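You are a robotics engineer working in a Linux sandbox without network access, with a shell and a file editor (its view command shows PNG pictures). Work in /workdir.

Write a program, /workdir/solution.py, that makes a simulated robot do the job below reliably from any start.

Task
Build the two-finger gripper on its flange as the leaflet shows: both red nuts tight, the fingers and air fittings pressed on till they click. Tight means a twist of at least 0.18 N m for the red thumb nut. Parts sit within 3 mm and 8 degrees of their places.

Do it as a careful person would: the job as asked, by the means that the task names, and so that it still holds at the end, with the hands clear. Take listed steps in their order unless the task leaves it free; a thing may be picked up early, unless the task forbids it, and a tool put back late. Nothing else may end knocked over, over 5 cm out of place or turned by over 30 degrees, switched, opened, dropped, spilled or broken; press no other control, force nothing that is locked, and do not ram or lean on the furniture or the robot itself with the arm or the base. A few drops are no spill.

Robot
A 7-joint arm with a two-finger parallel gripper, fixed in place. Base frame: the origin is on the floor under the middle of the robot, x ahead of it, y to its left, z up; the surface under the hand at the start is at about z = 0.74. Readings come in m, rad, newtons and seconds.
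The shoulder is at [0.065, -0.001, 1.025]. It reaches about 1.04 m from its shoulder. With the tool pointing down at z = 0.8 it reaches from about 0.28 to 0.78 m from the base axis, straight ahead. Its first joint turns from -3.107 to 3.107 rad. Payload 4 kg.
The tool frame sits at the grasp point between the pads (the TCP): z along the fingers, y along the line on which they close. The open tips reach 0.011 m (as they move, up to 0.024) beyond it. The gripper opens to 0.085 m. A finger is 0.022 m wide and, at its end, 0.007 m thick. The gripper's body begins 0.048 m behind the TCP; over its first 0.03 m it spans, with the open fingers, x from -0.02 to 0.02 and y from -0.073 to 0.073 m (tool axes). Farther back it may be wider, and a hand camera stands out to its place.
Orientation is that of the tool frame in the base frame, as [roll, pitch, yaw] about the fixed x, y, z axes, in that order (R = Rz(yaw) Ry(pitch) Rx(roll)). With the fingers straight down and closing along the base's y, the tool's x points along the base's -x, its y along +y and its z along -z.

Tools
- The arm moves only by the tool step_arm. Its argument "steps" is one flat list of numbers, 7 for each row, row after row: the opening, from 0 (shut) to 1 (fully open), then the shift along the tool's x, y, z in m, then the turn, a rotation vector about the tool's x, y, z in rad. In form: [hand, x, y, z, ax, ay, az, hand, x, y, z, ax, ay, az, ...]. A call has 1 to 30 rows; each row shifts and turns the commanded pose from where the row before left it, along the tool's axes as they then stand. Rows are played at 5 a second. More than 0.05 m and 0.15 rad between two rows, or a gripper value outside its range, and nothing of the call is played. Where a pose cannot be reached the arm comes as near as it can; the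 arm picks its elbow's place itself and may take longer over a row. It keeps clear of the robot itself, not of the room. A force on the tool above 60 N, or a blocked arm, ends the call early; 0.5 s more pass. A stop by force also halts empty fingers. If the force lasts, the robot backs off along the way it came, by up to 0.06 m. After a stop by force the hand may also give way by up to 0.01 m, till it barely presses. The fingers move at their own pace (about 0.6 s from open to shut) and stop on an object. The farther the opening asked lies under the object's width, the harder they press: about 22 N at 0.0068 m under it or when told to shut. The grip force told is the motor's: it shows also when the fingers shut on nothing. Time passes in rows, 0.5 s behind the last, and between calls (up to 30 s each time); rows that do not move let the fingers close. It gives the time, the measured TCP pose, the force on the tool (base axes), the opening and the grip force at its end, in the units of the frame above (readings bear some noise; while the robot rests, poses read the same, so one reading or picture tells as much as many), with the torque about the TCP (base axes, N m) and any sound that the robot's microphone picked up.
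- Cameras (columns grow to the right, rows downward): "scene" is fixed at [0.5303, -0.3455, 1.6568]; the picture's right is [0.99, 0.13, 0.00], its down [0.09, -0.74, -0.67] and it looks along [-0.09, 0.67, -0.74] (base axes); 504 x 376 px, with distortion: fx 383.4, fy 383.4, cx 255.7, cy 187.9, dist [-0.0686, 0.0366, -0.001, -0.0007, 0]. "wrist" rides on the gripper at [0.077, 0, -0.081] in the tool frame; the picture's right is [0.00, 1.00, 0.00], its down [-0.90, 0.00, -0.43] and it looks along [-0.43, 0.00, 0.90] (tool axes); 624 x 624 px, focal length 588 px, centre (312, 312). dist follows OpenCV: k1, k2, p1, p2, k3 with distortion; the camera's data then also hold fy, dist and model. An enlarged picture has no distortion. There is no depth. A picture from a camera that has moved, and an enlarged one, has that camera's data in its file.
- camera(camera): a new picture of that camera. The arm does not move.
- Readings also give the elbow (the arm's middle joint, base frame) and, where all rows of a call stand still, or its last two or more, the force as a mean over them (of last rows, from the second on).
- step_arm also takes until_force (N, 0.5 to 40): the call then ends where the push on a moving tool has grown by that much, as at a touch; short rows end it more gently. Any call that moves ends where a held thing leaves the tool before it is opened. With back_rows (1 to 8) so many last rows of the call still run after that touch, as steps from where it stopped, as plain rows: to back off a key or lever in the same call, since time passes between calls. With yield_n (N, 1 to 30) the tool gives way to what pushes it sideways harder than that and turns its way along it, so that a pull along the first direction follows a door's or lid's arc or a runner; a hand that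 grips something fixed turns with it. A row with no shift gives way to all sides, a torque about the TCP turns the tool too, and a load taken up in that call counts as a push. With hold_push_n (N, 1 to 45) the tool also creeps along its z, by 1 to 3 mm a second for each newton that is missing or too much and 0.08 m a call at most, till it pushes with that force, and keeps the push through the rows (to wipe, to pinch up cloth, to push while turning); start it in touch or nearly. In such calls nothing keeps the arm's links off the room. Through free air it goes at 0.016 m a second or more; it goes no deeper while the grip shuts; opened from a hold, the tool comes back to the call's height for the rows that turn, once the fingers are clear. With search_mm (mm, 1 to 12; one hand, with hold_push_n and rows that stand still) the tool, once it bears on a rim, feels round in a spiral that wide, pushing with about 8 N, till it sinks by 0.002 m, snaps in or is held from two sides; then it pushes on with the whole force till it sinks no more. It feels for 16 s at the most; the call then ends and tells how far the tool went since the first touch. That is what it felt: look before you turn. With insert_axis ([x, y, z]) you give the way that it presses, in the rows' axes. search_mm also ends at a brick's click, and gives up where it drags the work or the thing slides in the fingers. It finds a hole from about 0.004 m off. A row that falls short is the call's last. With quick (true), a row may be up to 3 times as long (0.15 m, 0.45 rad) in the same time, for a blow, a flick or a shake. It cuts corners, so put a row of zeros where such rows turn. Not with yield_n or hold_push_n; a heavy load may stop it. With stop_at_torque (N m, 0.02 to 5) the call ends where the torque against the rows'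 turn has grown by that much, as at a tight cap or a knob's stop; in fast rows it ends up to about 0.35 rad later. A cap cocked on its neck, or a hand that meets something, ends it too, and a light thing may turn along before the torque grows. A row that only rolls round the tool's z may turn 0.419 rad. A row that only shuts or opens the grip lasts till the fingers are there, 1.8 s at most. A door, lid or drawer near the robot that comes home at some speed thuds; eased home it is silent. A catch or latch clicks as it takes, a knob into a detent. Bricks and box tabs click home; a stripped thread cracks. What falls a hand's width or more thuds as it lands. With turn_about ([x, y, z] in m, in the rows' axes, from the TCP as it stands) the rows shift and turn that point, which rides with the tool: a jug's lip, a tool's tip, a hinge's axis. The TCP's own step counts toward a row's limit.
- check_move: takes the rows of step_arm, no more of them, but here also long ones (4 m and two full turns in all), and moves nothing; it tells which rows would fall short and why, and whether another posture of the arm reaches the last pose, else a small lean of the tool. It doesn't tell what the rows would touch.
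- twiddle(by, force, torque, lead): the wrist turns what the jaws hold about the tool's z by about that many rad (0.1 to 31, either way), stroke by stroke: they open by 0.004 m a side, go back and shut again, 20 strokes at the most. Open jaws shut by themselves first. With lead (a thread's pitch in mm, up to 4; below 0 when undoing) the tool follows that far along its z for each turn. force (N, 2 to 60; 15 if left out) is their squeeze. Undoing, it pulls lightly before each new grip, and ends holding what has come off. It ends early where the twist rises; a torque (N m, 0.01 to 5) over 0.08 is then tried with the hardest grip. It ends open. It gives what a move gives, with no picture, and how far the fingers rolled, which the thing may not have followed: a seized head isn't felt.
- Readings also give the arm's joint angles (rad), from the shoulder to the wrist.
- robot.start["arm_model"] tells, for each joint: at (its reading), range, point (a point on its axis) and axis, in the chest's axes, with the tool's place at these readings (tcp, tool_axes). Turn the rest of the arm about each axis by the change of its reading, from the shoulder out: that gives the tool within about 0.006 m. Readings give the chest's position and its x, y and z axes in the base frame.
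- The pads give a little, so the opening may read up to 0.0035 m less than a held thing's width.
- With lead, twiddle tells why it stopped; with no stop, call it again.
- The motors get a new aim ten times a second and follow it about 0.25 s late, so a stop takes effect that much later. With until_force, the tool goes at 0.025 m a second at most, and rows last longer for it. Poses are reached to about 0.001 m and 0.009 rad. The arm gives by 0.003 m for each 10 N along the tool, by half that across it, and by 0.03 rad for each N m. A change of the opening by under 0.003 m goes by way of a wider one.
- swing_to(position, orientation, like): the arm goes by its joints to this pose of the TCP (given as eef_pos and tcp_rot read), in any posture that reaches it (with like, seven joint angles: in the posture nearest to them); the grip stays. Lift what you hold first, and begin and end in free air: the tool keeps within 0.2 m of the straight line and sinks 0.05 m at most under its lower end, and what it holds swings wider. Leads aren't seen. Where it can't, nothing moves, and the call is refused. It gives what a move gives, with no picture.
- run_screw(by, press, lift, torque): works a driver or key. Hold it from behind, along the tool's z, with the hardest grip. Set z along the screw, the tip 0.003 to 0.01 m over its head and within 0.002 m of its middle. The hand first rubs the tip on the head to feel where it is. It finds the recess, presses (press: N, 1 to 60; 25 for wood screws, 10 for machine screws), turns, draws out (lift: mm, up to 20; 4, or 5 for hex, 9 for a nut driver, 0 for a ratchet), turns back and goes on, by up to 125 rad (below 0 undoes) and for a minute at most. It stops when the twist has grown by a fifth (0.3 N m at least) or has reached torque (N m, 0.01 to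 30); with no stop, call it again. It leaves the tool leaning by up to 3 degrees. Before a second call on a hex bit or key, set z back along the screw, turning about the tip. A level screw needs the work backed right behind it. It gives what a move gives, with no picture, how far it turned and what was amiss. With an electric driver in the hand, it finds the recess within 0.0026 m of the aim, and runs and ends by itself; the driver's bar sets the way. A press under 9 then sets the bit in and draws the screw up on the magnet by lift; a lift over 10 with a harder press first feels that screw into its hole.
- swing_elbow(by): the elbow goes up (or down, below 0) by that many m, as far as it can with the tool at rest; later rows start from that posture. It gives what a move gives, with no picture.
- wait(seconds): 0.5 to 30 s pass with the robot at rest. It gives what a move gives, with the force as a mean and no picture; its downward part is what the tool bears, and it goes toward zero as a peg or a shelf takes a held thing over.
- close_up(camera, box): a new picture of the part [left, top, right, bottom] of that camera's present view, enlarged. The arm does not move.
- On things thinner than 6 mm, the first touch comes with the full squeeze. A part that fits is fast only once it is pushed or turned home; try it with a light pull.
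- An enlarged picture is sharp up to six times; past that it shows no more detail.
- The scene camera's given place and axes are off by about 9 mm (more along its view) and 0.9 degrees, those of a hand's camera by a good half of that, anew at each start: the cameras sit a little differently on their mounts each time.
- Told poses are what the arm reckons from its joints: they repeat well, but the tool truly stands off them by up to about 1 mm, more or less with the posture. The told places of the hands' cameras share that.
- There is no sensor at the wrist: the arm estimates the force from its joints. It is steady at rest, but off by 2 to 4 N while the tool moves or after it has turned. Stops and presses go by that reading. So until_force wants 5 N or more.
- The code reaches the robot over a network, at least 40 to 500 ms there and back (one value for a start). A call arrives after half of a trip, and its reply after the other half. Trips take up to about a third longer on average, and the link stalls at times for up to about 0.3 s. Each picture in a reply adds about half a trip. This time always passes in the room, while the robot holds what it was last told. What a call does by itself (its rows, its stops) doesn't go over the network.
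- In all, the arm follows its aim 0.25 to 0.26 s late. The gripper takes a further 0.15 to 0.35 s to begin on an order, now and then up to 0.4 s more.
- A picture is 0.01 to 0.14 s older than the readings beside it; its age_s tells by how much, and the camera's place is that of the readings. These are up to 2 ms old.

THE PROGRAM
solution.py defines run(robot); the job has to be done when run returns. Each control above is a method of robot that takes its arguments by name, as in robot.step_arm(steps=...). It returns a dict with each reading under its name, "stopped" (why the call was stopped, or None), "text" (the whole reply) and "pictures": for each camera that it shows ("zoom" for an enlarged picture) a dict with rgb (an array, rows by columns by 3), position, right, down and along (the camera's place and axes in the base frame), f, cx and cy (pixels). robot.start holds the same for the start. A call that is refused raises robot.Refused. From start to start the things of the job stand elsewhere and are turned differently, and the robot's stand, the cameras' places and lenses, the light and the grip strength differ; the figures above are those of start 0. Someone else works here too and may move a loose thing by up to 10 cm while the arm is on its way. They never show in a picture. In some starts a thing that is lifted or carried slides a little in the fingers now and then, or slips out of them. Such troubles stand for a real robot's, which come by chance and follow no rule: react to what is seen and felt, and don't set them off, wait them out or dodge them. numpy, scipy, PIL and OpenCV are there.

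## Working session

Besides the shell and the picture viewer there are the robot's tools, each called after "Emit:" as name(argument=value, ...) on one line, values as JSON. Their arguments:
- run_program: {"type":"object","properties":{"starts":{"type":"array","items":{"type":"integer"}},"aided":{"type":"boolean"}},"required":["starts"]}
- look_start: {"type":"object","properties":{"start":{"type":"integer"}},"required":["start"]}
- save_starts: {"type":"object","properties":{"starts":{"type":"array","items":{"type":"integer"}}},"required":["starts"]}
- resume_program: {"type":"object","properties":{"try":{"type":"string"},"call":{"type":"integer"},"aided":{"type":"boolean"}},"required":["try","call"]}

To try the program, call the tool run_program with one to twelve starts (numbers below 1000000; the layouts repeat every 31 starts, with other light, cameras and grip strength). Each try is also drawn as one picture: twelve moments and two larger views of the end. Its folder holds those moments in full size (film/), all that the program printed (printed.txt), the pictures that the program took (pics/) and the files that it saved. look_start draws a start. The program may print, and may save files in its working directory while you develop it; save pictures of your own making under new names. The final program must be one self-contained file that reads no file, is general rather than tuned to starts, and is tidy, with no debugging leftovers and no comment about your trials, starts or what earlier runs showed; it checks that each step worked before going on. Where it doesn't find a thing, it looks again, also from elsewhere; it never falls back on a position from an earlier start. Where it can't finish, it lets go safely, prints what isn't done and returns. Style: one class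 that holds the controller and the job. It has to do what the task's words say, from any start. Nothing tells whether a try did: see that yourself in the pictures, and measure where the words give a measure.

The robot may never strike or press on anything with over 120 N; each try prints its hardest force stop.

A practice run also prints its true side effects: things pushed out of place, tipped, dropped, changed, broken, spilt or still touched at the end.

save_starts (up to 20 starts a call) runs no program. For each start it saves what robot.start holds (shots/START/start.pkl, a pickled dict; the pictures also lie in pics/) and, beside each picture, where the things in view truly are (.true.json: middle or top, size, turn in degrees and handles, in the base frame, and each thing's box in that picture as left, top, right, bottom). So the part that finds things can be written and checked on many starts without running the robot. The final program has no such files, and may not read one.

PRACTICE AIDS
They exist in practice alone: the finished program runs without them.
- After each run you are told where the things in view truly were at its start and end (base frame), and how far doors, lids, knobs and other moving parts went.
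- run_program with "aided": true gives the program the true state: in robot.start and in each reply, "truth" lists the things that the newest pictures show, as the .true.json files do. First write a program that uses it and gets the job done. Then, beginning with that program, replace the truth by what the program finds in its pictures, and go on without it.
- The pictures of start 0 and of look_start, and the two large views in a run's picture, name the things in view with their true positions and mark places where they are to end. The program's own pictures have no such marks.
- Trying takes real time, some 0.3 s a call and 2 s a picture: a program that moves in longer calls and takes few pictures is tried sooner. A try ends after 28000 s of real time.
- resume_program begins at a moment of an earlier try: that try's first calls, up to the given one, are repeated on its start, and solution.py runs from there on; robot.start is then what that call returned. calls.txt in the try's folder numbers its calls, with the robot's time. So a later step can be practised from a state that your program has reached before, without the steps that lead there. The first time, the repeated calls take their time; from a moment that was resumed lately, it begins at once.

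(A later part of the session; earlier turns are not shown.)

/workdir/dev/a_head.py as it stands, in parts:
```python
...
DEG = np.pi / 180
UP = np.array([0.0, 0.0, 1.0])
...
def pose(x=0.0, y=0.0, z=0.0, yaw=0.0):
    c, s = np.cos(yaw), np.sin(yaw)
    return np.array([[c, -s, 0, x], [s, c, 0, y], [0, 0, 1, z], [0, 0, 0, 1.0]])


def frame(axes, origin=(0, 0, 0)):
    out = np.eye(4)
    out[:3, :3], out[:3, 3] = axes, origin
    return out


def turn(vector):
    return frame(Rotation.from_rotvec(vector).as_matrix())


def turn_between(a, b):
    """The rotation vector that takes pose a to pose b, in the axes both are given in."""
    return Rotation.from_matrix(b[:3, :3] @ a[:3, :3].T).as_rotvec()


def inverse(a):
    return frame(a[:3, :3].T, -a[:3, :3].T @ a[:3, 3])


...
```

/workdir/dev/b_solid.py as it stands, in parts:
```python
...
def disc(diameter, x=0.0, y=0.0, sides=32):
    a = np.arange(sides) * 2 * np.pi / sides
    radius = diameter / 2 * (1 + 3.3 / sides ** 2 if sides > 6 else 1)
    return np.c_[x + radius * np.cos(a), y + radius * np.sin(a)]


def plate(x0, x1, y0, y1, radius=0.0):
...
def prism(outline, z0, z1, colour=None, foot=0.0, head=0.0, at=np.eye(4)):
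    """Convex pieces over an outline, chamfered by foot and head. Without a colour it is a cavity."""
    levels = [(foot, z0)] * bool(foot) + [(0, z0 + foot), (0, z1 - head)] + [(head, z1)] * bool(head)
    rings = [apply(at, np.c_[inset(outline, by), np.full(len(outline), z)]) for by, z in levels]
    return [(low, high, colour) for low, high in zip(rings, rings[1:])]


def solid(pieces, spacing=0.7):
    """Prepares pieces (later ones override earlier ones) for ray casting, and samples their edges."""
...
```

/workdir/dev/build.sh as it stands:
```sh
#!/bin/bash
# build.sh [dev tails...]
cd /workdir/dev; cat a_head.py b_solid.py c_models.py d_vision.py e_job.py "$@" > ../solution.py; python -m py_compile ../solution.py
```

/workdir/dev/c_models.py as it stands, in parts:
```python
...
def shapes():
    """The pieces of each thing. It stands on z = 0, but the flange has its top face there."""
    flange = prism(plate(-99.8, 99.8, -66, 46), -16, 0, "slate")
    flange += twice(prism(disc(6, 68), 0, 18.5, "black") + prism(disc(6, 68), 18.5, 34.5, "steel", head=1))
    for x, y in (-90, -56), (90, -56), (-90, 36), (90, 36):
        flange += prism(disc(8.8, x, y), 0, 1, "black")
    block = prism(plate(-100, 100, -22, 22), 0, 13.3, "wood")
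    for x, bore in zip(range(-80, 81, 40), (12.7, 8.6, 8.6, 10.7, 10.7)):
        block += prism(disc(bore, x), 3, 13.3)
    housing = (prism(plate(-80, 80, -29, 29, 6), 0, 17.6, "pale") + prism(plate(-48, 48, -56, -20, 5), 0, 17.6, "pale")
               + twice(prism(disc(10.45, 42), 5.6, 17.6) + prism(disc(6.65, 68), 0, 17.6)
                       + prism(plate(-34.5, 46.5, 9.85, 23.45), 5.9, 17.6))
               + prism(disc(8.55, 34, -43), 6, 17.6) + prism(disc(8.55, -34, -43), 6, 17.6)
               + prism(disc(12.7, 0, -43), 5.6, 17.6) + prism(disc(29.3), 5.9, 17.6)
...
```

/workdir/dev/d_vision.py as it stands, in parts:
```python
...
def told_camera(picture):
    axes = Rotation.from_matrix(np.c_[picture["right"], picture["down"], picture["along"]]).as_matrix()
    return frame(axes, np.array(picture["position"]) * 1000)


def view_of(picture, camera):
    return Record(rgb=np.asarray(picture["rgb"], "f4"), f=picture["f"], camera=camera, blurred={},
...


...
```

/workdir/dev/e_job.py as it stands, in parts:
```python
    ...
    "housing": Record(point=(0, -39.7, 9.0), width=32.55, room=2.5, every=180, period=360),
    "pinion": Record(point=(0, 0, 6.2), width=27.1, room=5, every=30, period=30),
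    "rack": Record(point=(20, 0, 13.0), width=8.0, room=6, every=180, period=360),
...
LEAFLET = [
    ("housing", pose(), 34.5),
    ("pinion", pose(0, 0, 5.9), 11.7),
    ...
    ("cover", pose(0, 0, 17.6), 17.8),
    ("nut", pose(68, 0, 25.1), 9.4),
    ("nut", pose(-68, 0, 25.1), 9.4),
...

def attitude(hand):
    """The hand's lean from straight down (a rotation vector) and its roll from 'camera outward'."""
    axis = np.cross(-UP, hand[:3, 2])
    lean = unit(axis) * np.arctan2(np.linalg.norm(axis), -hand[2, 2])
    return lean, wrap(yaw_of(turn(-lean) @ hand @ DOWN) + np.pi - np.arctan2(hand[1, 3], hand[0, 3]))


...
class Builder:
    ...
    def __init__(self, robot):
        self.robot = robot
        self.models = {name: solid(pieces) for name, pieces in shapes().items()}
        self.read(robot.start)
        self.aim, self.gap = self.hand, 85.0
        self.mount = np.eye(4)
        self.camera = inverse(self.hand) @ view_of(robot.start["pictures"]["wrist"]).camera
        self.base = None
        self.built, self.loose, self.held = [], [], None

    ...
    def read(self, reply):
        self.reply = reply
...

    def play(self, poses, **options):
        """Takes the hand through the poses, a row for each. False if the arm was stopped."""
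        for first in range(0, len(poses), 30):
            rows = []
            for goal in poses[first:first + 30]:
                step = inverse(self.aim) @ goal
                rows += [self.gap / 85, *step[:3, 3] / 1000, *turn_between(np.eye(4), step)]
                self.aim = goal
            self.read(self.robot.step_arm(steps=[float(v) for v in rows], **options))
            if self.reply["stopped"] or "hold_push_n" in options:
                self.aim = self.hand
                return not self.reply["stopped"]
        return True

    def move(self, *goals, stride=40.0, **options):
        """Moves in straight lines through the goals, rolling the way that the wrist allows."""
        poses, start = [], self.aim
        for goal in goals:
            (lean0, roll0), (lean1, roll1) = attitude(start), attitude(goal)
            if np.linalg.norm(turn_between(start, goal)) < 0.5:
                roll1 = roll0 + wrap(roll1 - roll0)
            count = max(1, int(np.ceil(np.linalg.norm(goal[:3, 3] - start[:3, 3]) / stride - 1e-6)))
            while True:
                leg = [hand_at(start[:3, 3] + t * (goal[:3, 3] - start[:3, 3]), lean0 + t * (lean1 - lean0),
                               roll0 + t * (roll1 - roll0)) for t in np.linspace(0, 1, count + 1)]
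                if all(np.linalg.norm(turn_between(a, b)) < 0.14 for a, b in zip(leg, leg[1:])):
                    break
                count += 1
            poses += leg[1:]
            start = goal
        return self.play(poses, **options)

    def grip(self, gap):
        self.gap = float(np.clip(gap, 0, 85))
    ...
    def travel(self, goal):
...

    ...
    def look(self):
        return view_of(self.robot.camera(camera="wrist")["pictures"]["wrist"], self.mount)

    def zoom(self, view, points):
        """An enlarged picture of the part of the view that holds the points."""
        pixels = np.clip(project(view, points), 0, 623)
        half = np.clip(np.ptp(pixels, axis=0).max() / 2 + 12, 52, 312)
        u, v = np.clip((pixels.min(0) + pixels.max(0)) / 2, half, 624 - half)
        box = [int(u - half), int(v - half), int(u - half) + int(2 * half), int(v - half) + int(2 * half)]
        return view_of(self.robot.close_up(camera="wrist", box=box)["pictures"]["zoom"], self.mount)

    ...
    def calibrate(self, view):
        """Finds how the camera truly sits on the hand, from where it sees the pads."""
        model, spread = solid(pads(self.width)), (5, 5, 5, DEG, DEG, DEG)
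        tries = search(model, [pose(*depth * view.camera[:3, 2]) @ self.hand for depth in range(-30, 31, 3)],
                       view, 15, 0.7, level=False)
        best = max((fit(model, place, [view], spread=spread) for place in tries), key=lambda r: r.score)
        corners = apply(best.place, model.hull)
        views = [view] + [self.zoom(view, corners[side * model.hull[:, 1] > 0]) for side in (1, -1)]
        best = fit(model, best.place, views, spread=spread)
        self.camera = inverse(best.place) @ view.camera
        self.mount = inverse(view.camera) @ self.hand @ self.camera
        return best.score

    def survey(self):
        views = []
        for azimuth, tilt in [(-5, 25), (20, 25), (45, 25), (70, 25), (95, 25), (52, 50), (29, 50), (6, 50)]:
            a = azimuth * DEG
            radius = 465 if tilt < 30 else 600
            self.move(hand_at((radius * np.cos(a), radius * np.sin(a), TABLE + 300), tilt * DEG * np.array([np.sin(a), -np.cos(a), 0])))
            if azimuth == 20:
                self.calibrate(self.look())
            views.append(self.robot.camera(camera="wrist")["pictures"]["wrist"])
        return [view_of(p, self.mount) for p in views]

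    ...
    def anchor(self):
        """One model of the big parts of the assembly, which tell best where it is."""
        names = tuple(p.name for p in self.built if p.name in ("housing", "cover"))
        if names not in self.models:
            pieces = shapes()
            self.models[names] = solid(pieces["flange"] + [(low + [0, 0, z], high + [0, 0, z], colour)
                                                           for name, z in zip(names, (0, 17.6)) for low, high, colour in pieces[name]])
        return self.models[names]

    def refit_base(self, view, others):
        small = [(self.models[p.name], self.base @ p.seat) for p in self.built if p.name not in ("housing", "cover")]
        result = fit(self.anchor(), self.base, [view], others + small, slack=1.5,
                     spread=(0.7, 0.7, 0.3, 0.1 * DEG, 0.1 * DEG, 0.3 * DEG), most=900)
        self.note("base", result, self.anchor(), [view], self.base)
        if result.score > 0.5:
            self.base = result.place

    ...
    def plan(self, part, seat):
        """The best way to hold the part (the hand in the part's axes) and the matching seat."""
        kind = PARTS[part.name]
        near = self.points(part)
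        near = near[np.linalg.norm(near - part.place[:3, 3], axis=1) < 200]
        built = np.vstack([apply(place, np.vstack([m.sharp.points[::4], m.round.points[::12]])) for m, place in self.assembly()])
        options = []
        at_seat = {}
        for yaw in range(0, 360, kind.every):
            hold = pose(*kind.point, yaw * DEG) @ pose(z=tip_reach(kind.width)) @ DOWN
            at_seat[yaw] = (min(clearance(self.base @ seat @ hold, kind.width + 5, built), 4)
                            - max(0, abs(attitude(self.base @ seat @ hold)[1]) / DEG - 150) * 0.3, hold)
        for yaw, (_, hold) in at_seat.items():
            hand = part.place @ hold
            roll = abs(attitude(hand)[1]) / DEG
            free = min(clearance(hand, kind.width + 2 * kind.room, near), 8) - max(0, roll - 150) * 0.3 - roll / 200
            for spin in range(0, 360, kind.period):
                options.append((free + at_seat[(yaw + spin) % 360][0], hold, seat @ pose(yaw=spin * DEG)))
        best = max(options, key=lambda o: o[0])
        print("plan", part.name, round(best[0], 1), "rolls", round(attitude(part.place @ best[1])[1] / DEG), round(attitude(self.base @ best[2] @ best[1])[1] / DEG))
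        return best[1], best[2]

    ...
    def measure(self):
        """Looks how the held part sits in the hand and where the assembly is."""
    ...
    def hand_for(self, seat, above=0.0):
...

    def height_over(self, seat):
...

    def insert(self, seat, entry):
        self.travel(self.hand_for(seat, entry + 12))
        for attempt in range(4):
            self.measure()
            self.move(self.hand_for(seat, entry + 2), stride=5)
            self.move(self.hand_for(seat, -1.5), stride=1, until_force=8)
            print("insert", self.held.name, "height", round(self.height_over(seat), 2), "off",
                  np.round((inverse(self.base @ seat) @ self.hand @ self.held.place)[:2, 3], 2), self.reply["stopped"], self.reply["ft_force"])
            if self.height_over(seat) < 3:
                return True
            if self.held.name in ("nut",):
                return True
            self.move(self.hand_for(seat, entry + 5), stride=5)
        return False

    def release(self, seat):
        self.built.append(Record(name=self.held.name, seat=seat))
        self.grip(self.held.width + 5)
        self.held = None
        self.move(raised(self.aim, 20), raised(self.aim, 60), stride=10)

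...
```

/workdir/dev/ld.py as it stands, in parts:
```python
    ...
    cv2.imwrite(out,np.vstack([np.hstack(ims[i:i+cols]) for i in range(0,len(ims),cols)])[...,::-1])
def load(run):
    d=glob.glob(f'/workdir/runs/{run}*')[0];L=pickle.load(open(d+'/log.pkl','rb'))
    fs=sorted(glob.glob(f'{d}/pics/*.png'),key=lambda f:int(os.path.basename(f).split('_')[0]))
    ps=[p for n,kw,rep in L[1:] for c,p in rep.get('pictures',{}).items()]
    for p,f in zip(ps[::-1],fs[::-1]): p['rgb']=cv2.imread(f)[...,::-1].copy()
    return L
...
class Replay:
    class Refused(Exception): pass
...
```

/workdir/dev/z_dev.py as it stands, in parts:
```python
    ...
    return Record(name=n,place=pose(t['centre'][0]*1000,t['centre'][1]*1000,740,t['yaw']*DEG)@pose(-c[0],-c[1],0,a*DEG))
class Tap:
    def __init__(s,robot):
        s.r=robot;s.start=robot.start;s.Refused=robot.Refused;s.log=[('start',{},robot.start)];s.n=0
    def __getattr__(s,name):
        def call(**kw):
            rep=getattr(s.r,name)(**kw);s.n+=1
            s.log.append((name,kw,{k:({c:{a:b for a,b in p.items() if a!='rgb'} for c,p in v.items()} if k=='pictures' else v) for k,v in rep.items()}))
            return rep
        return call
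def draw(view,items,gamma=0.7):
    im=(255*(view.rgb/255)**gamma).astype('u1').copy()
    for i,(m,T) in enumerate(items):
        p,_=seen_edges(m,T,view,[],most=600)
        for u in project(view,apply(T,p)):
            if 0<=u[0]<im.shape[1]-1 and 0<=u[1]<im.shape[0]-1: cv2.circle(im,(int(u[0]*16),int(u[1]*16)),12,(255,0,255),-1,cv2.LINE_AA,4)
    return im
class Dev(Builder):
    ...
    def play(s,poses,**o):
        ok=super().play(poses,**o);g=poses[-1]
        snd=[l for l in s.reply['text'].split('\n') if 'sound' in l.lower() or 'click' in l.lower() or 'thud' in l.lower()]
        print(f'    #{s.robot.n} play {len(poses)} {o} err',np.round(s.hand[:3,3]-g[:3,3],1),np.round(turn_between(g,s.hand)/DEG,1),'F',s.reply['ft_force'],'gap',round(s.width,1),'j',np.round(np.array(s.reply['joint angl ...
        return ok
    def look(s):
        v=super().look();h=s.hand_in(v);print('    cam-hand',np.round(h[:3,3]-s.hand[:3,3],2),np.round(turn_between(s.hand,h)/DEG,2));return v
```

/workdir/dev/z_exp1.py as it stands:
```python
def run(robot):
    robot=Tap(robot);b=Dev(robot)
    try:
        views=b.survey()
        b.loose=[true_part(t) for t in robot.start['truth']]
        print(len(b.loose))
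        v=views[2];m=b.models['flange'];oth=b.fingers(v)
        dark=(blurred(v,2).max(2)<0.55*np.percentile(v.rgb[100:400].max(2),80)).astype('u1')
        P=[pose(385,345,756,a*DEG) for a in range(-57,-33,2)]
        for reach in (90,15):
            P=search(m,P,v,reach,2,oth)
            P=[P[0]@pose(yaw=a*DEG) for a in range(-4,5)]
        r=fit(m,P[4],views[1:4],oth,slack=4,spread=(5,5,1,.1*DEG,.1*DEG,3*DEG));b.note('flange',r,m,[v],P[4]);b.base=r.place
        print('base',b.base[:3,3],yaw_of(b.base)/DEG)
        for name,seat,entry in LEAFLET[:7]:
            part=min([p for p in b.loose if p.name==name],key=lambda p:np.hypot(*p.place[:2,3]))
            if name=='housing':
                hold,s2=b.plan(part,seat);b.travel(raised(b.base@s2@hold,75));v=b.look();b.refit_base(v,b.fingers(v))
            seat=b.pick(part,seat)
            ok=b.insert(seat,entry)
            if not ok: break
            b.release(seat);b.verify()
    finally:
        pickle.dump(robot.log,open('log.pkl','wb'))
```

View /tmp/m.png

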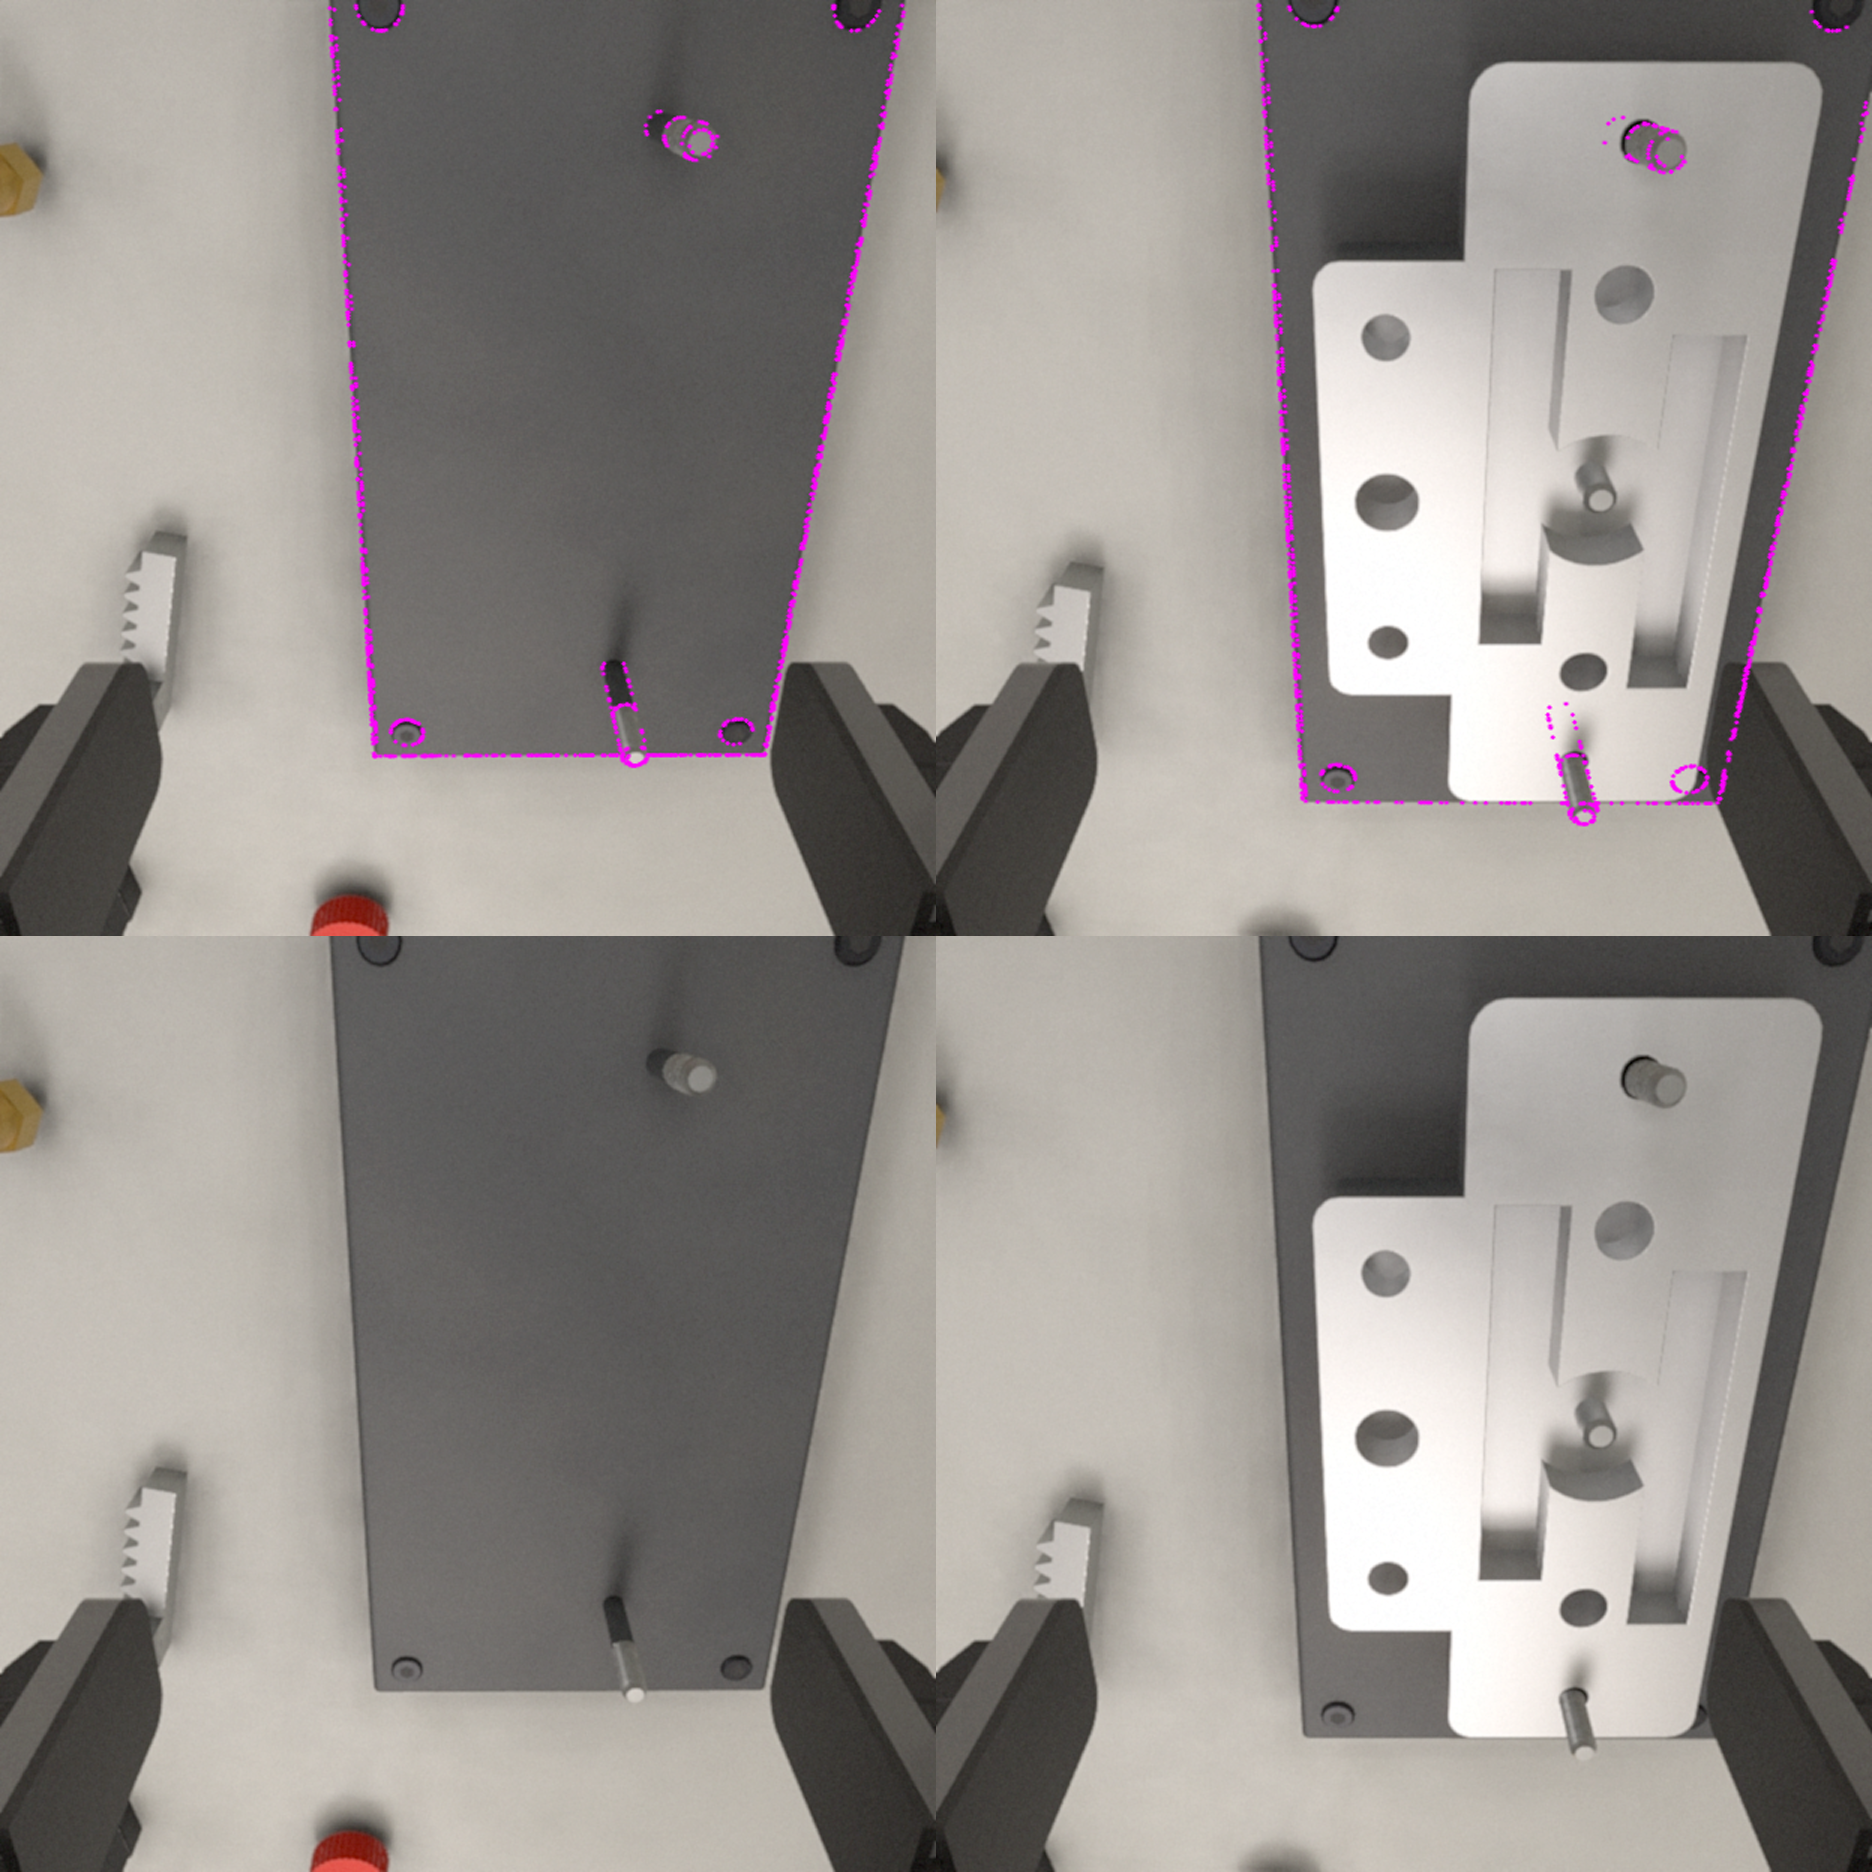

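```bash
cd /workdir/dev; python - <<'E'
s=open('c_models.py').read()
s=s.replace('''prism(plate(-99.8, 99.8, -66, 46), -16, 0, "slate")''','''prism(plate(-99.65, 99.65, -65.8, 45.6), -16, -1, "slate")''')
s=s.replace('''prism(disc(6, 68), 0, 18.5, "black") + prism(disc(6, 68), 18.5, 34.5, "steel", head=1)''','''prism(disc(6, 68), -1, 18.3, "black") + prism(disc(6, 68), 18.3, 34, "steel", head=1)''')
s=s.replace('''prism(disc(8.8, x, y), 0, 1, "black")''','''prism(disc(9, x, y), -1, 0.3, "black")''')
open('c_models.py','w').write(s)
s=open('e_job.py').read()
s=s.replace('''        self.mount = np.eye(4)
        self.camera = inverse(self.hand) @ view_of(robot.start["pictures"]["wrist"]).camera
''','''        self.camera = inverse(self.hand) @ told_camera(robot.start["pictures"]["wrist"])
''')
old=s[s.index('    def play('):s.index('    def move(')]
new='''    def play(self, poses, **options):
        """Takes the hand through the poses, a row for each. False if the arm was stopped."""
        for first in range(0, len(poses), 30):
            path, rows = [self.aim] + poses[first:first + 30], []
            for before, after in zip(path, path[1:]):
                step = inverse(before) @ after
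                rows += [self.gap / 85, *step[:3, 3] / 1000, *turn_between(np.eye(4), step)]
            self.read(self.robot.step_arm(steps=[float(v) for v in rows], **options))
            if self.reply["stopped"]:
                self.aim = min((blend(a, b, t) for a, b in zip(path, path[1:]) for t in np.linspace(0, 1, 6)),
                               key=lambda p: np.linalg.norm(p[:3, 3] - self.hand[:3, 3]))
                return False
            self.aim = path[-1]
        return True

    def settle(self):
        """In free air the hand stands about where it was last told to: keeps track of that."""
        far = np.linalg.norm(self.hand[:3, 3] - self.aim[:3, 3]) > 2.5
        self.aim = blend(self.aim, self.hand, 1.0 if far else 0.6)

'''
s=s.replace(old,new)
s=s.replace('''        return self.play(poses, **options)

    def grip''','''        done = self.play(poses, **options)
        if not options:
            self.settle()
        return done

    def grip''')
s=s.replace('''def attitude(''','''def blend(a, b, share):
    return frame(turn(share * turn_between(a, b))[:3, :3] @ a[:3, :3], a[:3, 3] + share * (b[:3, 3] - a[:3, 3]))


def attitude(''')
s=s.replace('["wrist"], self.mount)','["wrist"], self.hand @ self.camera)').replace('["zoom"], self.mount)','["zoom"], view.camera)')
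s=s.replace('''        self.mount = inverse(view.camera) @ self.hand @ self.camera
''','')
s=s.replace('''            views.append(self.robot.camera(camera="wrist")["pictures"]["wrist"])
        return [view_of(p, self.mount) for p in views]''','''            views.append((self.robot.camera(camera="wrist")["pictures"]["wrist"], self.hand))
        return [view_of(p, hand @ self.camera) for p, hand in views]''')
old=s[s.index('        names = tuple(p.name'):s.index('    def refit_base')]
new='''        names = [p.name for p in self.built]
        return self.models["covered" if "cover" in names else "housing" if names else "flange"]

'''
s=s.replace(old,new)
s=s.replace('''        self.read(robot.start)
''','''        self.models["covered"] = solid(shapes()["housing"] + [(low + 17.6 * UP, high + 17.6 * UP, colour)
                                                              for low, high, colour in shapes()["cover"]])
        self.read(robot.start)
''')
s=s.replace('''"pinion": Record(point=(0, 0, 6.2), width=27.1, room=5, every=30, period=30)''','''"pinion": Record(point=(0, 0, 5.5), width=26.4, room=5, every=30, period=30, first=15)''')
s=s.replace('''for yaw in range(0, 360, kind.every):
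            hold = pose(*kind.point, yaw * DEG)''','''for yaw in range(0, 360, kind.every):
            hold = pose(*kind.point, (yaw + getattr(kind, "first", 0)) * DEG)''')
s=s.replace('("housing", pose(), 34.5)','("housing", pose(), 34.0)').replace('25.1), 9.4)','25.1), 8.9)')
old=s[s.index('    def insert('):s.index('    def release')]
new='''    def insert(self, seat, entry):
        self.travel(self.hand_for(seat, entry + 12))
        drop = 5.5 if self.held.name == "pinion" else 0
        for attempt in range(4):
            self.measure()
            self.move(self.hand_for(seat, entry + 3), stride=5)
            self.move(self.hand_for(seat, drop - 1.5 * (not drop)), stride=1, until_force=8)
            print("insert", self.held.name, "height", round(self.height_over(seat), 2), "off",
                  np.round((inverse(self.base @ seat) @ self.hand @ self.held.place)[:2, 3], 2))
            self.bias(seat)
            if self.height_over(seat) < drop + 3:
                return True
            if self.held.name in ("nut",):
                return True
            self.move(self.hand_for(seat, entry + 5), stride=5)
        return False

'''
s=s.replace(old,new)
open('e_job.py','w').write(s)
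s=open('z_dev.py').read()
s=s[:s.index('    def look(s):')]+'''    def bias(s,seat):
        keep=s.base,s.held.place
        s.measure();rel=s.hand@s.held.place;T=s.base@seat
        print('BIAS',s.held.name,'tool axes',np.round((rel[:3,3]-T[:3,3])@s.hand[:3,:3],2),np.round(turn_between(T,rel)@s.hand[:3,:3]/DEG,2))
        s.base,s.held.place=keep
'''
old=s[s.index('class Tap:'):s.index('def draw')]
new='''import glob,os
def load(run):
    d=glob.glob(f'/workdir/runs/{run}*')[0];L=pickle.load(open(d+'/log.pkl','rb'))
    for i,(n,kw,rep) in enumerate(L):
        for c,p in rep.get('pictures',{}).items():
            if 'file' in p and 'rgb' not in p: p['rgb']=cv2.imread(p['file'] if p['file'][0]=='/' else d+'/'+p['file'])[...,::-1].copy();p['file']=os.path.join(d,p['file'])
    return L
class Tap:
    def __init__(s,robot,resume=None):
        s.r=robot;s.Refused=robot.Refused if robot else KeyError;s.n=0
        s.old=load(resume[0])[:resume[1]+1] if resume else []
        s.start=s.old[0][2] if resume else robot.start
        s.log=[('start',{},s.start)]
    def __getattr__(s,name):
        def call(**kw):
            s.n+=1
            if s.n<len(s.old):
                assert s.old[s.n][0]==name,(s.n,name,s.old[s.n][0])
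                rep=s.old[s.n][2]
                if isinstance(rep.get('refused'),str): s.log.append(s.old[s.n]);raise s.Refused(rep['refused'])
            else:
                try: rep=getattr(s.r,name)(**kw)
                except s.Refused as e:
                    s.log.append((name,kw,{'refused':str(e)}));raise
                for c,p in rep.get('pictures',{}).items():
                    p['file']=f'p{s.n:03d}.png';cv2.imwrite(p['file'],np.ascontiguousarray(np.asarray(p['rgb'])[...,::-1]))
            s.log.append((name,kw,{k:({c:{a:b for a,b in p.items() if a!='rgb'} for c,p in v.items()} if k=='pictures' else v) for k,v in rep.items()}))
            return rep
        return call
'''
s=s.replace(old,new)
s=s.replace("s.reply['stopped'] or ''","(s.reply['stopped'] or '')[:40]")
open('z_dev.py','w').write(s)
s=open('ld.py').read()
s=s.replace('def load(run):','def load_old(run):')
open('ld.py','w').write(s)
s=open('z_exp1.py').read()
s=s.replace("        views=b.survey()\n","        print(os.getcwd(),os.path.exists('/workdir/runs/010_start1/log.pkl'))\n        views=b.survey()\n")
open('z_exp1.py','w').write(s)
E
./build.sh z_dev.py z_exp1.py
```

```text
(no output)
```

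Emit:
run_program(starts=[1], aided=true)

```text
start 1: the program crashed; ended at 178 s after 100 calls; force stops 0; side effects: gr dowel1 is still touched; picture: runs/011_start1/film.png
truly, at the start (base frame, m): gripper housing middle [0.165, 0.577, 0.749], turned -64.0 degrees; brass pinion middle [0.648, 0.087, 0.746], turned -7.0 degrees; gripper cover middle [0.612, 0.291, 0.744], turned -59.0 degrees; toothed rack middle [0.321, 0.231, 0.755], turned -58.0 degrees; dowel pin middle [0.253, 0.473, 0.75], turned -91.0 degrees; finger tip middle [0.593, 0.099, 0.749], turned 35.0 degrees; toothed rack middle [0.336, 0.56, 0.755], turned 169.0 degrees; dowel pin middle [0.03, 0.435, 0.75], turned -21.0 degrees; finger tip middle [0.451, 0.064, 0.749], turned 164.0 degrees; jaw sensor middle [0.296, 0.495, 0.757], turned 140.0 degrees; snap-on finger middle [0.366, 0.129, 0.764], turned 144.0 degrees; red thumb nut middle [0.439, 0.182, 0.747], turned 74.0 degrees; air fitting middle [0.227, 0.308, 0.754], turned -102.0 degrees; snap-on finger middle [0.496, 0.13, 0.764], turned 69.0 degrees; red thumb nut middle [0.512, 0.427, 0.747], turned -96.0 degrees; air fitting middle [0.095, 0.404, 0.754], turned 153.0 degrees
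truly, at the end (base frame, m): gripper housing middle [0.356, 0.356, 0.765], turned -45.0 degrees; brass pinion middle [0.366, 0.366, 0.768], turned -75.0 degrees; gripper cover middle [0.612, 0.291, 0.744], turned -59.0 degrees; toothed rack middle [0.382, 0.374, 0.777], turned -45.0 degrees; finger tip middle [0.593, 0.099, 0.749], turned 35.0 degrees; toothed rack middle [0.35, 0.359, 0.777], turned 135.0 degrees; dowel pin middle [0.03, 0.435, 0.75], turned -21.0 degrees; finger tip middle [0.451, 0.064, 0.749], turned 164.0 degrees; snap-on finger middle [0.366, 0.129, 0.764], turned 144.0 degrees; red thumb nut middle [0.439, 0.182, 0.747], turned 74.0 degrees; air fitting middle [0.227, 0.308, 0.754], turned -102.0 degrees; snap-on finger middle [0.496, 0.13, 0.764], turned 69.0 degrees; air fitting middle [0.095, 0.404, 0.754], turned 153.0 degrees; parts block middle [0.115, 0.447, 0.747], turned -45.0 degrees
3 play 9 {} err [-0.7 -0.5 -0.1] [-0.3  0.1 -0. ] F [1.1, 0.7, 1.0] gap 7.9 j [ -18   44 -113] roll -93 
#85 held rack: score 0.86 n 818 d [-0.48  0.05  0.78] [0.42 0.06 0.21] doubt [0.06 0.01 0.09]
#85 base: score 0.96 n 780 d [-0.39 -0.39 -0.37] [-0.03  0.01 -0.1 ] doubt [0.04 0.04 0.09]
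    #86 play 2 {} err [ 0.6  0.6 -0.8] [-0.1 -0.3 -0. ] F [-0.8, 0.5, 2.4] gap 7.9 j [ -18   43 -113] roll -93 
    #87 play 16 {'until_force': 8} err [0.  0.6 1.4] [-0.1 -0.  -0.2] F [-1.0, 0.8, 2.0] gap 7.9 j [ -17   41 -113] roll -93 
insert rack height -0.08 off [ 0.32 -0.36]
#89 held rack: score 0.87 n 810 d [-0.08 -0.    0.09] [ 0.23 -0.13  0.09] doubt [0.05 0.01 0.08]
#89 base: score 0.93 n 743 d [-0.12  0.14 -0.01] [0.   0.02 0.03] doubt [0.04 0.04 0.07]
BIAS rack tool axes [-0.25 -0.41  0.18] [ 0.22 -0.05  0.27]
    #90 play 1 {} err [ 0.4  0.6 -0.1] [-0.1 -0.  -0.2] F [0.2, 0.9, -1.9] gap 13.1 j [ -17   41 -113] roll -93 
    #91 play 6 {} err [ 0.  -0.  -0.2] [-0.1 -0.  -0.2] F [-0.1, -0.1, -3.5] gap 13.1 j [ -19   50 -111] roll -93 
    #92 play 1 {} err [ 0.  -0.   0.6] [-0.  -0.  -0.1] F [-0.4, 0.2, -3.7] gap 85.1 j [ -19   50 -111] roll -93 
#93 base: score 0.94 n 1089 d [-0.01 -0.01  0.2 ] [0.01 0.03 0.06] doubt [0.05 0.06 0.14]
#94 seated rack: score 0.86 n 920 d [-0.16  0.43 -0.24] [ 0.2   0.22 -0.11] doubt [0.07 0.02 0.17]
plan dowel 6.8 rolls -2 5
    #95 play 19 {} err [-0.5 -0.2  1. ] [0.  0.1 0.1] F [-1.6, 0.3, -0.4] gap 85.1 j [-50  53 -47] roll -2 
#97 loose dowel: score 0.95 n 604 d [-0.64 -0.9  -1.  ] [-0.09  0.03  0.12] doubt [0.01 0.07 0.14]
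plan dowel 6.8 rolls -2 5
    #98 play 2 {} err [0.5 0.1 0.8] [ 0.1  0.1 -0.1] F [-2.1, 0.9, 0.0] gap 20.0 j [-47  48 -51] roll -2 
    #99 play 7 {'until_force': 10} err [-0.3  0.   0.4] [ 0.1  0.1 -0.1] F [0.8, 0.4, -0.4] gap 20.0 j [-45  45 -53] roll -2 
    #100 play 1 {} err [-0.1  0.   0.3] [ 0.1  0.1 -0.1] F [0.2, 0.3, -0.1] gap 10.1 j [-45  45 -53] roll -2 
gripped dowel 10.1 of 10.0 29.0
Traceback (most recent call last):
  File "solution.py", line 806, in run
    seat=b.pick(part,seat)
  File "solution.py", line 674, in pick
    self.loose.remove(part)
    ~~~~~~~~~~~~~~~~~^^^^^^
ValueError: The truth value of an array with more than one element is ambiguous. Use a.any() or a.all()
```

```bash
cd /workdir; cut -c1-200 runs/011_start1/printed.txt | grep -v "play . {} " | head -90
```

```text
/workdir/runs/011_start1 True
    #1 play 24 {} err [ 0.3 -0.6  0.3] [0.  0.2 0.1] F [8.9, -0.6, -2.3] gap 85.1 j [-20  42   3] roll 0 
    #14 play 11 {} err [-0.2  0.4 -1.5] [-0.1  0.4  0.1] F [5.5, -2.2, -1.3] gap 85.1 j [-19  11 -86] roll 0 
16
#19 flange: score 0.93 n 2007 d [ 0.97 -1.39  1.35] [ 0.09  0.1  -0.17] doubt [0.06 0.06 0.2 ]
base [365.13482068 364.55646311 757.35079315] -45.166024642212335
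plan housing 11.8 rolls 40 90
    #20 play 21 {} err [-0.4  0.4 -0.7] [-0.2  0.   0.3] F [3.7, 0.7, -0.3] gap 85.1 j [-63  62  42] roll 90 
#21 base: score 0.95 n 1046 d [-0.38  1.31 -1.4 ] [-0.    0.05  0.38] doubt [0.06 0.05 0.11]
plan housing 11.8 rolls 40 90
    #22 play 10 {} err [1.  1.  0.1] [ 0.3 -0.3 -0.2] F [4.2, 1.7, -1.3] gap 85.1 j [-51  68   4] roll 40 
#23 loose housing: score 0.89 n 622 d [-1.04 -0.74 -0.42] [-0.03  0.01 -0.27] doubt [0.05 0.05 0.12]
plan housing 11.8 rolls 40 90
    #25 play 7 {'until_force': 10} err [-0.4 -0.3 -0.2] [0.1 0.3 0.1] F [1.2, 1.5, -0.8] gap 38.0 j [-48  61   2] roll 40 
gripped housing 32.4 of 32.55 28.5
    #28 play 11 {} err [-0.7  0.2 -0.2] [-0.2 -0.1 -0.2] F [-0.6, -0.3, -5.2] gap 32.4 j [-60  58  39] roll 90 
#29 held housing: score 0.95 n 445 d [-0.42 -0.01  0.28] [0.32 0.38 0.06] doubt [0.04 0.03 0.07]
#29 base: score 0.99 n 131 d [ 0.16  0.35 -0.34] [-0.01 -0.04 -0.09] doubt [0.05 0.06 0.19]
    #32 play 39 {'until_force': 8} err [ 0.1 -0.4  1.7] [-0.1 -0.   0. ] F [0.2, -1.7, 1.8] gap 32.4 j [-55  53  36] roll 90 
insert housing height 0.21 off [ 0.34 -0.18]
#33 held housing: score 0.90 n 454 d [ 0.   -0.03  0.02] [ 0.06 -0.08  0.03] doubt [0.06 0.03 0.07]
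#33 base: score 0.94 n 329 d [-0.24 -0.73 -0.25] [ 0.07  0.   -0.05] doubt [0.04 0.04 0.14]
BIAS housing tool axes [-0.02  0.47 -0.42] [ 0.14 -0.17 -0.06]
#37 base: score 0.91 n 1130 d [ 0.31 -0.33  0.18] [-0.03 -0.02 -0.01] doubt [0.06 0.05 0.12]
#37 seated housing: score 0.91 n 603 d [0.01 0.   0.  ] [-0.03 -0.05 -0.01] doubt [0.07 0.05 0.14]
plan pinion 7.5 rolls 0 -105
    #38 play 21 {} err [ 0.   0.2 -0.3] [ 0.  -0.1  0.2] F [7.3, -0.4, -1.1] gap 85.1 j [-30  64 -18] roll 1 
#40 loose pinion: score 0.82 n 1102 d [-1.29  0.67 -0.62] [ 0.01 -0.02  0.39] doubt [0.07 0.01 0.14]
plan pinion 7.5 rolls 1 -105
    #42 play 7 {'until_force': 10} err [-0.   0.1  0.2] [-0.  -0.1  0.1] F [-1.0, -0.9, -0.3] gap 36.7 j [-28  56 -19] roll 1 
gripped pinion 26.5 of 26.4 28.8
    #45 play 15 {} err [-0.9 -0.4  0.3] [ 0.1 -0.1  0.2] F [-2.4, 0.3, 0.4] gap 26.5 j [ -14   44 -120] roll -105 
#47 held pinion: score 0.76 n 964 d [-0.08  0.08  0.23] [0.04 0.41 0.11] doubt [0.08 0.01 0.1 ]
#47 base: score 0.89 n 771 d [-0.3  -0.29  0.01] [-0.04 -0.01  0.03] doubt [0.04 0.04 0.08]
    #49 play 10 {'until_force': 8} err [-0.1  0.1 -0.2] [-0.2  0.2  0. ] F [1.9, -0.4, -1.7] gap 26.5 j [ -13   41 -120] roll -105 
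insert pinion height 5.26 off [-0.05 -0.19]
#51 held pinion: score 0.69 n 974 d [-0.05 -0.01  0.08] [ 0.04 -0.91  0.06] doubt [0.08 0.01 0.1 ]
#51 base: score 0.93 n 737 d [-0.24 -0.02 -0.49] [-0.05  0.01  0.01] doubt [0.03 0.03 0.07]
BIAS pinion tool axes [-0.17 -0.03 -5.69] [-0.21 -0.89  0.03]
#55 base: score 0.92 n 1148 d [-0.32 -0.07 -0.3 ] [-0.03 -0.   -0.06] doubt [0.05 0.05 0.12]
#56 seated pinion: score 0.84 n 854 d [-0.28  0.29 -0.5 ] [-0.25  0.3   0.29] doubt [0.07 0.02 0.14]
plan rack 8.8 rolls 89 93
    #57 play 26 {} err [-0.9  0.3 -0.3] [-0.2  0.3 -0. ] F [-2.5, 1.7, -0.9] gap 84.8 j [-63  51  33] roll 89 
#59 loose rack: score 0.91 n 976 d [-0.96 -0.38 -0.5 ] [ 0.01 -0.01  0.63] doubt [0.04 0.06 0.15]
plan rack 8.8 rolls 90 93
    #61 play 7 {'until_force': 10} err [-0.3 -0.1  0. ] [0.2 0.1 0.2] F [-0.5, -1.0, -1.1] gap 20.3 j [-54  43  25] roll 90 
gripped rack 7.9 of 8.0 28.9
#66 held rack: score 0.89 n 816 d [ 0.56 -0.09  0.05] [ 0.79 -0.11 -0.29] doubt [0.05 0.01 0.09]
#66 base: score 0.93 n 820 d [0.24 0.33 0.46] [ 0.02 -0.02  0.12] doubt [0.04 0.06 0.11]
    #68 play 16 {'until_force': 8} err [ 0.5 -0.3  1.2] [ 0.2  0.  -0. ] F [0.3, -0.5, 3.1] gap 7.9 j [-58  60  44] roll 93 
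insert rack height -0.19 off [0.46 0.24]
#70 held rack: score 0.85 n 828 d [-0.05  0.05  0.02] [0.45 0.08 0.55] doubt [0.05 0.02 0.09]
#70 base: score 0.95 n 731 d [ 0.1  -0.03 -0.06] [ 0.03 -0.01 -0.09] doubt [0.03 0.05 0.08]
BIAS rack tool axes [-0.36  0.13  0.18] [0.34 0.27 0.51]
#74 base: score 0.95 n 1147 d [ 0.35 -0.05 -0.14] [-0.01 -0.02 -0.09] doubt [0.05 0.06 0.13]
#75 seated rack: score 0.90 n 944 d [ 0.2   0.34 -0.11] [-0.44 -0.3  -0.27] doubt [0.06 0.02 0.15]
plan rack 8.9 rolls -72 -93
    #76 play 21 {} err [-0.4 -0.5 -0.1] [-0.1  0.1 -0. ] F [5.9, 0.9, -2.3] gap 85.1 j [-25  67 -90] roll -72 
#78 loose rack: score 0.80 n 1038 d [-0.96 -0.64 -0.64] [-0.01  0.04  0.29] doubt [0.07 0.02 0.17]
plan rack 8.9 rolls -71 -93
    #80 play 7 {'until_force': 10} err [ 0.3 -0.2 -0.5] [ 0.1 -0.  -0.1] F [0.7, 0.8, 1.3] gap 20.0 j [-24  60 -91] roll -71 
gripped rack 7.9 of 8.0 29.2
#85 held rack: score 0.86 n 818 d [-0.48  0.05  0.78] [0.42 0.06 0.21] doubt [0.06 0.01 0.09]
#85 base: score 0.96 n 780 d [-0.39 -0.39 -0.37] [-0.03  0.01 -0.1 ] doubt [0.04 0.04 0.09]
    #87 play 16 {'until_force': 8} err [0.  0.6 1.4] [-0.1 -0.  -0.2] F [-1.0, 0.8, 2.0] gap 7.9 j [ -17   41 -113] roll -93 
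insert rack height -0.08 off [ 0.32 -0.36]
#89 held rack: score 0.87 n 810 d [-0.08 -0.    0.09] [ 0.23 -0.13  0.09] doubt [0.05 0.01 0.08]
#89 base: score 0.93 n 743 d [-0.12  0.14 -0.01] [0.   0.02 0.03] doubt [0.04 0.04 0.07]
BIAS rack tool axes [-0.25 -0.41  0.18] [ 0.22 -0.05  0.27]
#93 base: score 0.94 n 1089 d [-0.01 -0.01  0.2 ] [0.01 0.03 0.06] doubt [0.05 0.06 0.14]
#94 seated rack: score 0.86 n 920 d [-0.16  0.43 -0.24] [ 0.2   0.22 -0.11] doubt [0.07 0.02 0.17]
plan dowel 6.8 rolls -2 5
    #95 play 19 {} err [-0.5 -0.2  1. ] [0.  0.1 0.1] F [-1.6, 0.3, -0.4] gap 85.1 j [-50  53 -47] roll -2 
#97 loose dowel: score 0.95 n 604 d [-0.64 -0.9  -1.  ] [-0.09  0.03  0.12] doubt [0.01 0.07 0.14]
plan dowel 6.8 rolls -2 5
    #99 play 7 {'until_force': 10} err [-0.3  0.   0.4] [ 0.1  0.1 -0.1] F [0.8, 0.4, -0.4] gap 20.0 j [-45  45 -53] roll -2 
gripped dowel 10.1 of 10.0 29.0
Traceback (most recent call last):
  File "solution.py", line 806, in run
    seat=b.pick(part,seat)
  File "solution.py", line 674, in pick
    self.loose.remove(part)
    ~~~~~~~~~~~~~~~~~^^^^^^
ValueError: The truth value of an array with more than one element is ambiguous. Use a.any() or a.all()
```

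```bash
cd /workdir/dev; sed -i 's/self.loose.remove(part)/self.loose = [p for p in self.loose if p is not part]/' e_job.py
python - <<'E'
s=open('z_exp1.py').read()
s=s.replace("robot=Tap(robot)","robot=Tap(robot,('011',100))").replace("LEAFLET[:7]","LEAFLET[:9]")
s=s.replace("            if not ok: break\n","""            if not ok: break
            if name=='nut':
                for k in range(4):
                    b.read(robot.twiddle(by=31,force=15,torque=0.25,lead=1));b.aim=b.hand;print(b.reply['text'],'HEIGHT',b.height_over(seat))
                    if b.reply['stopped']: break
""")
open('z_exp1.py','w').write(s)
E
./build.sh z_dev.py z_exp1.py
```

```text
(no output)
```

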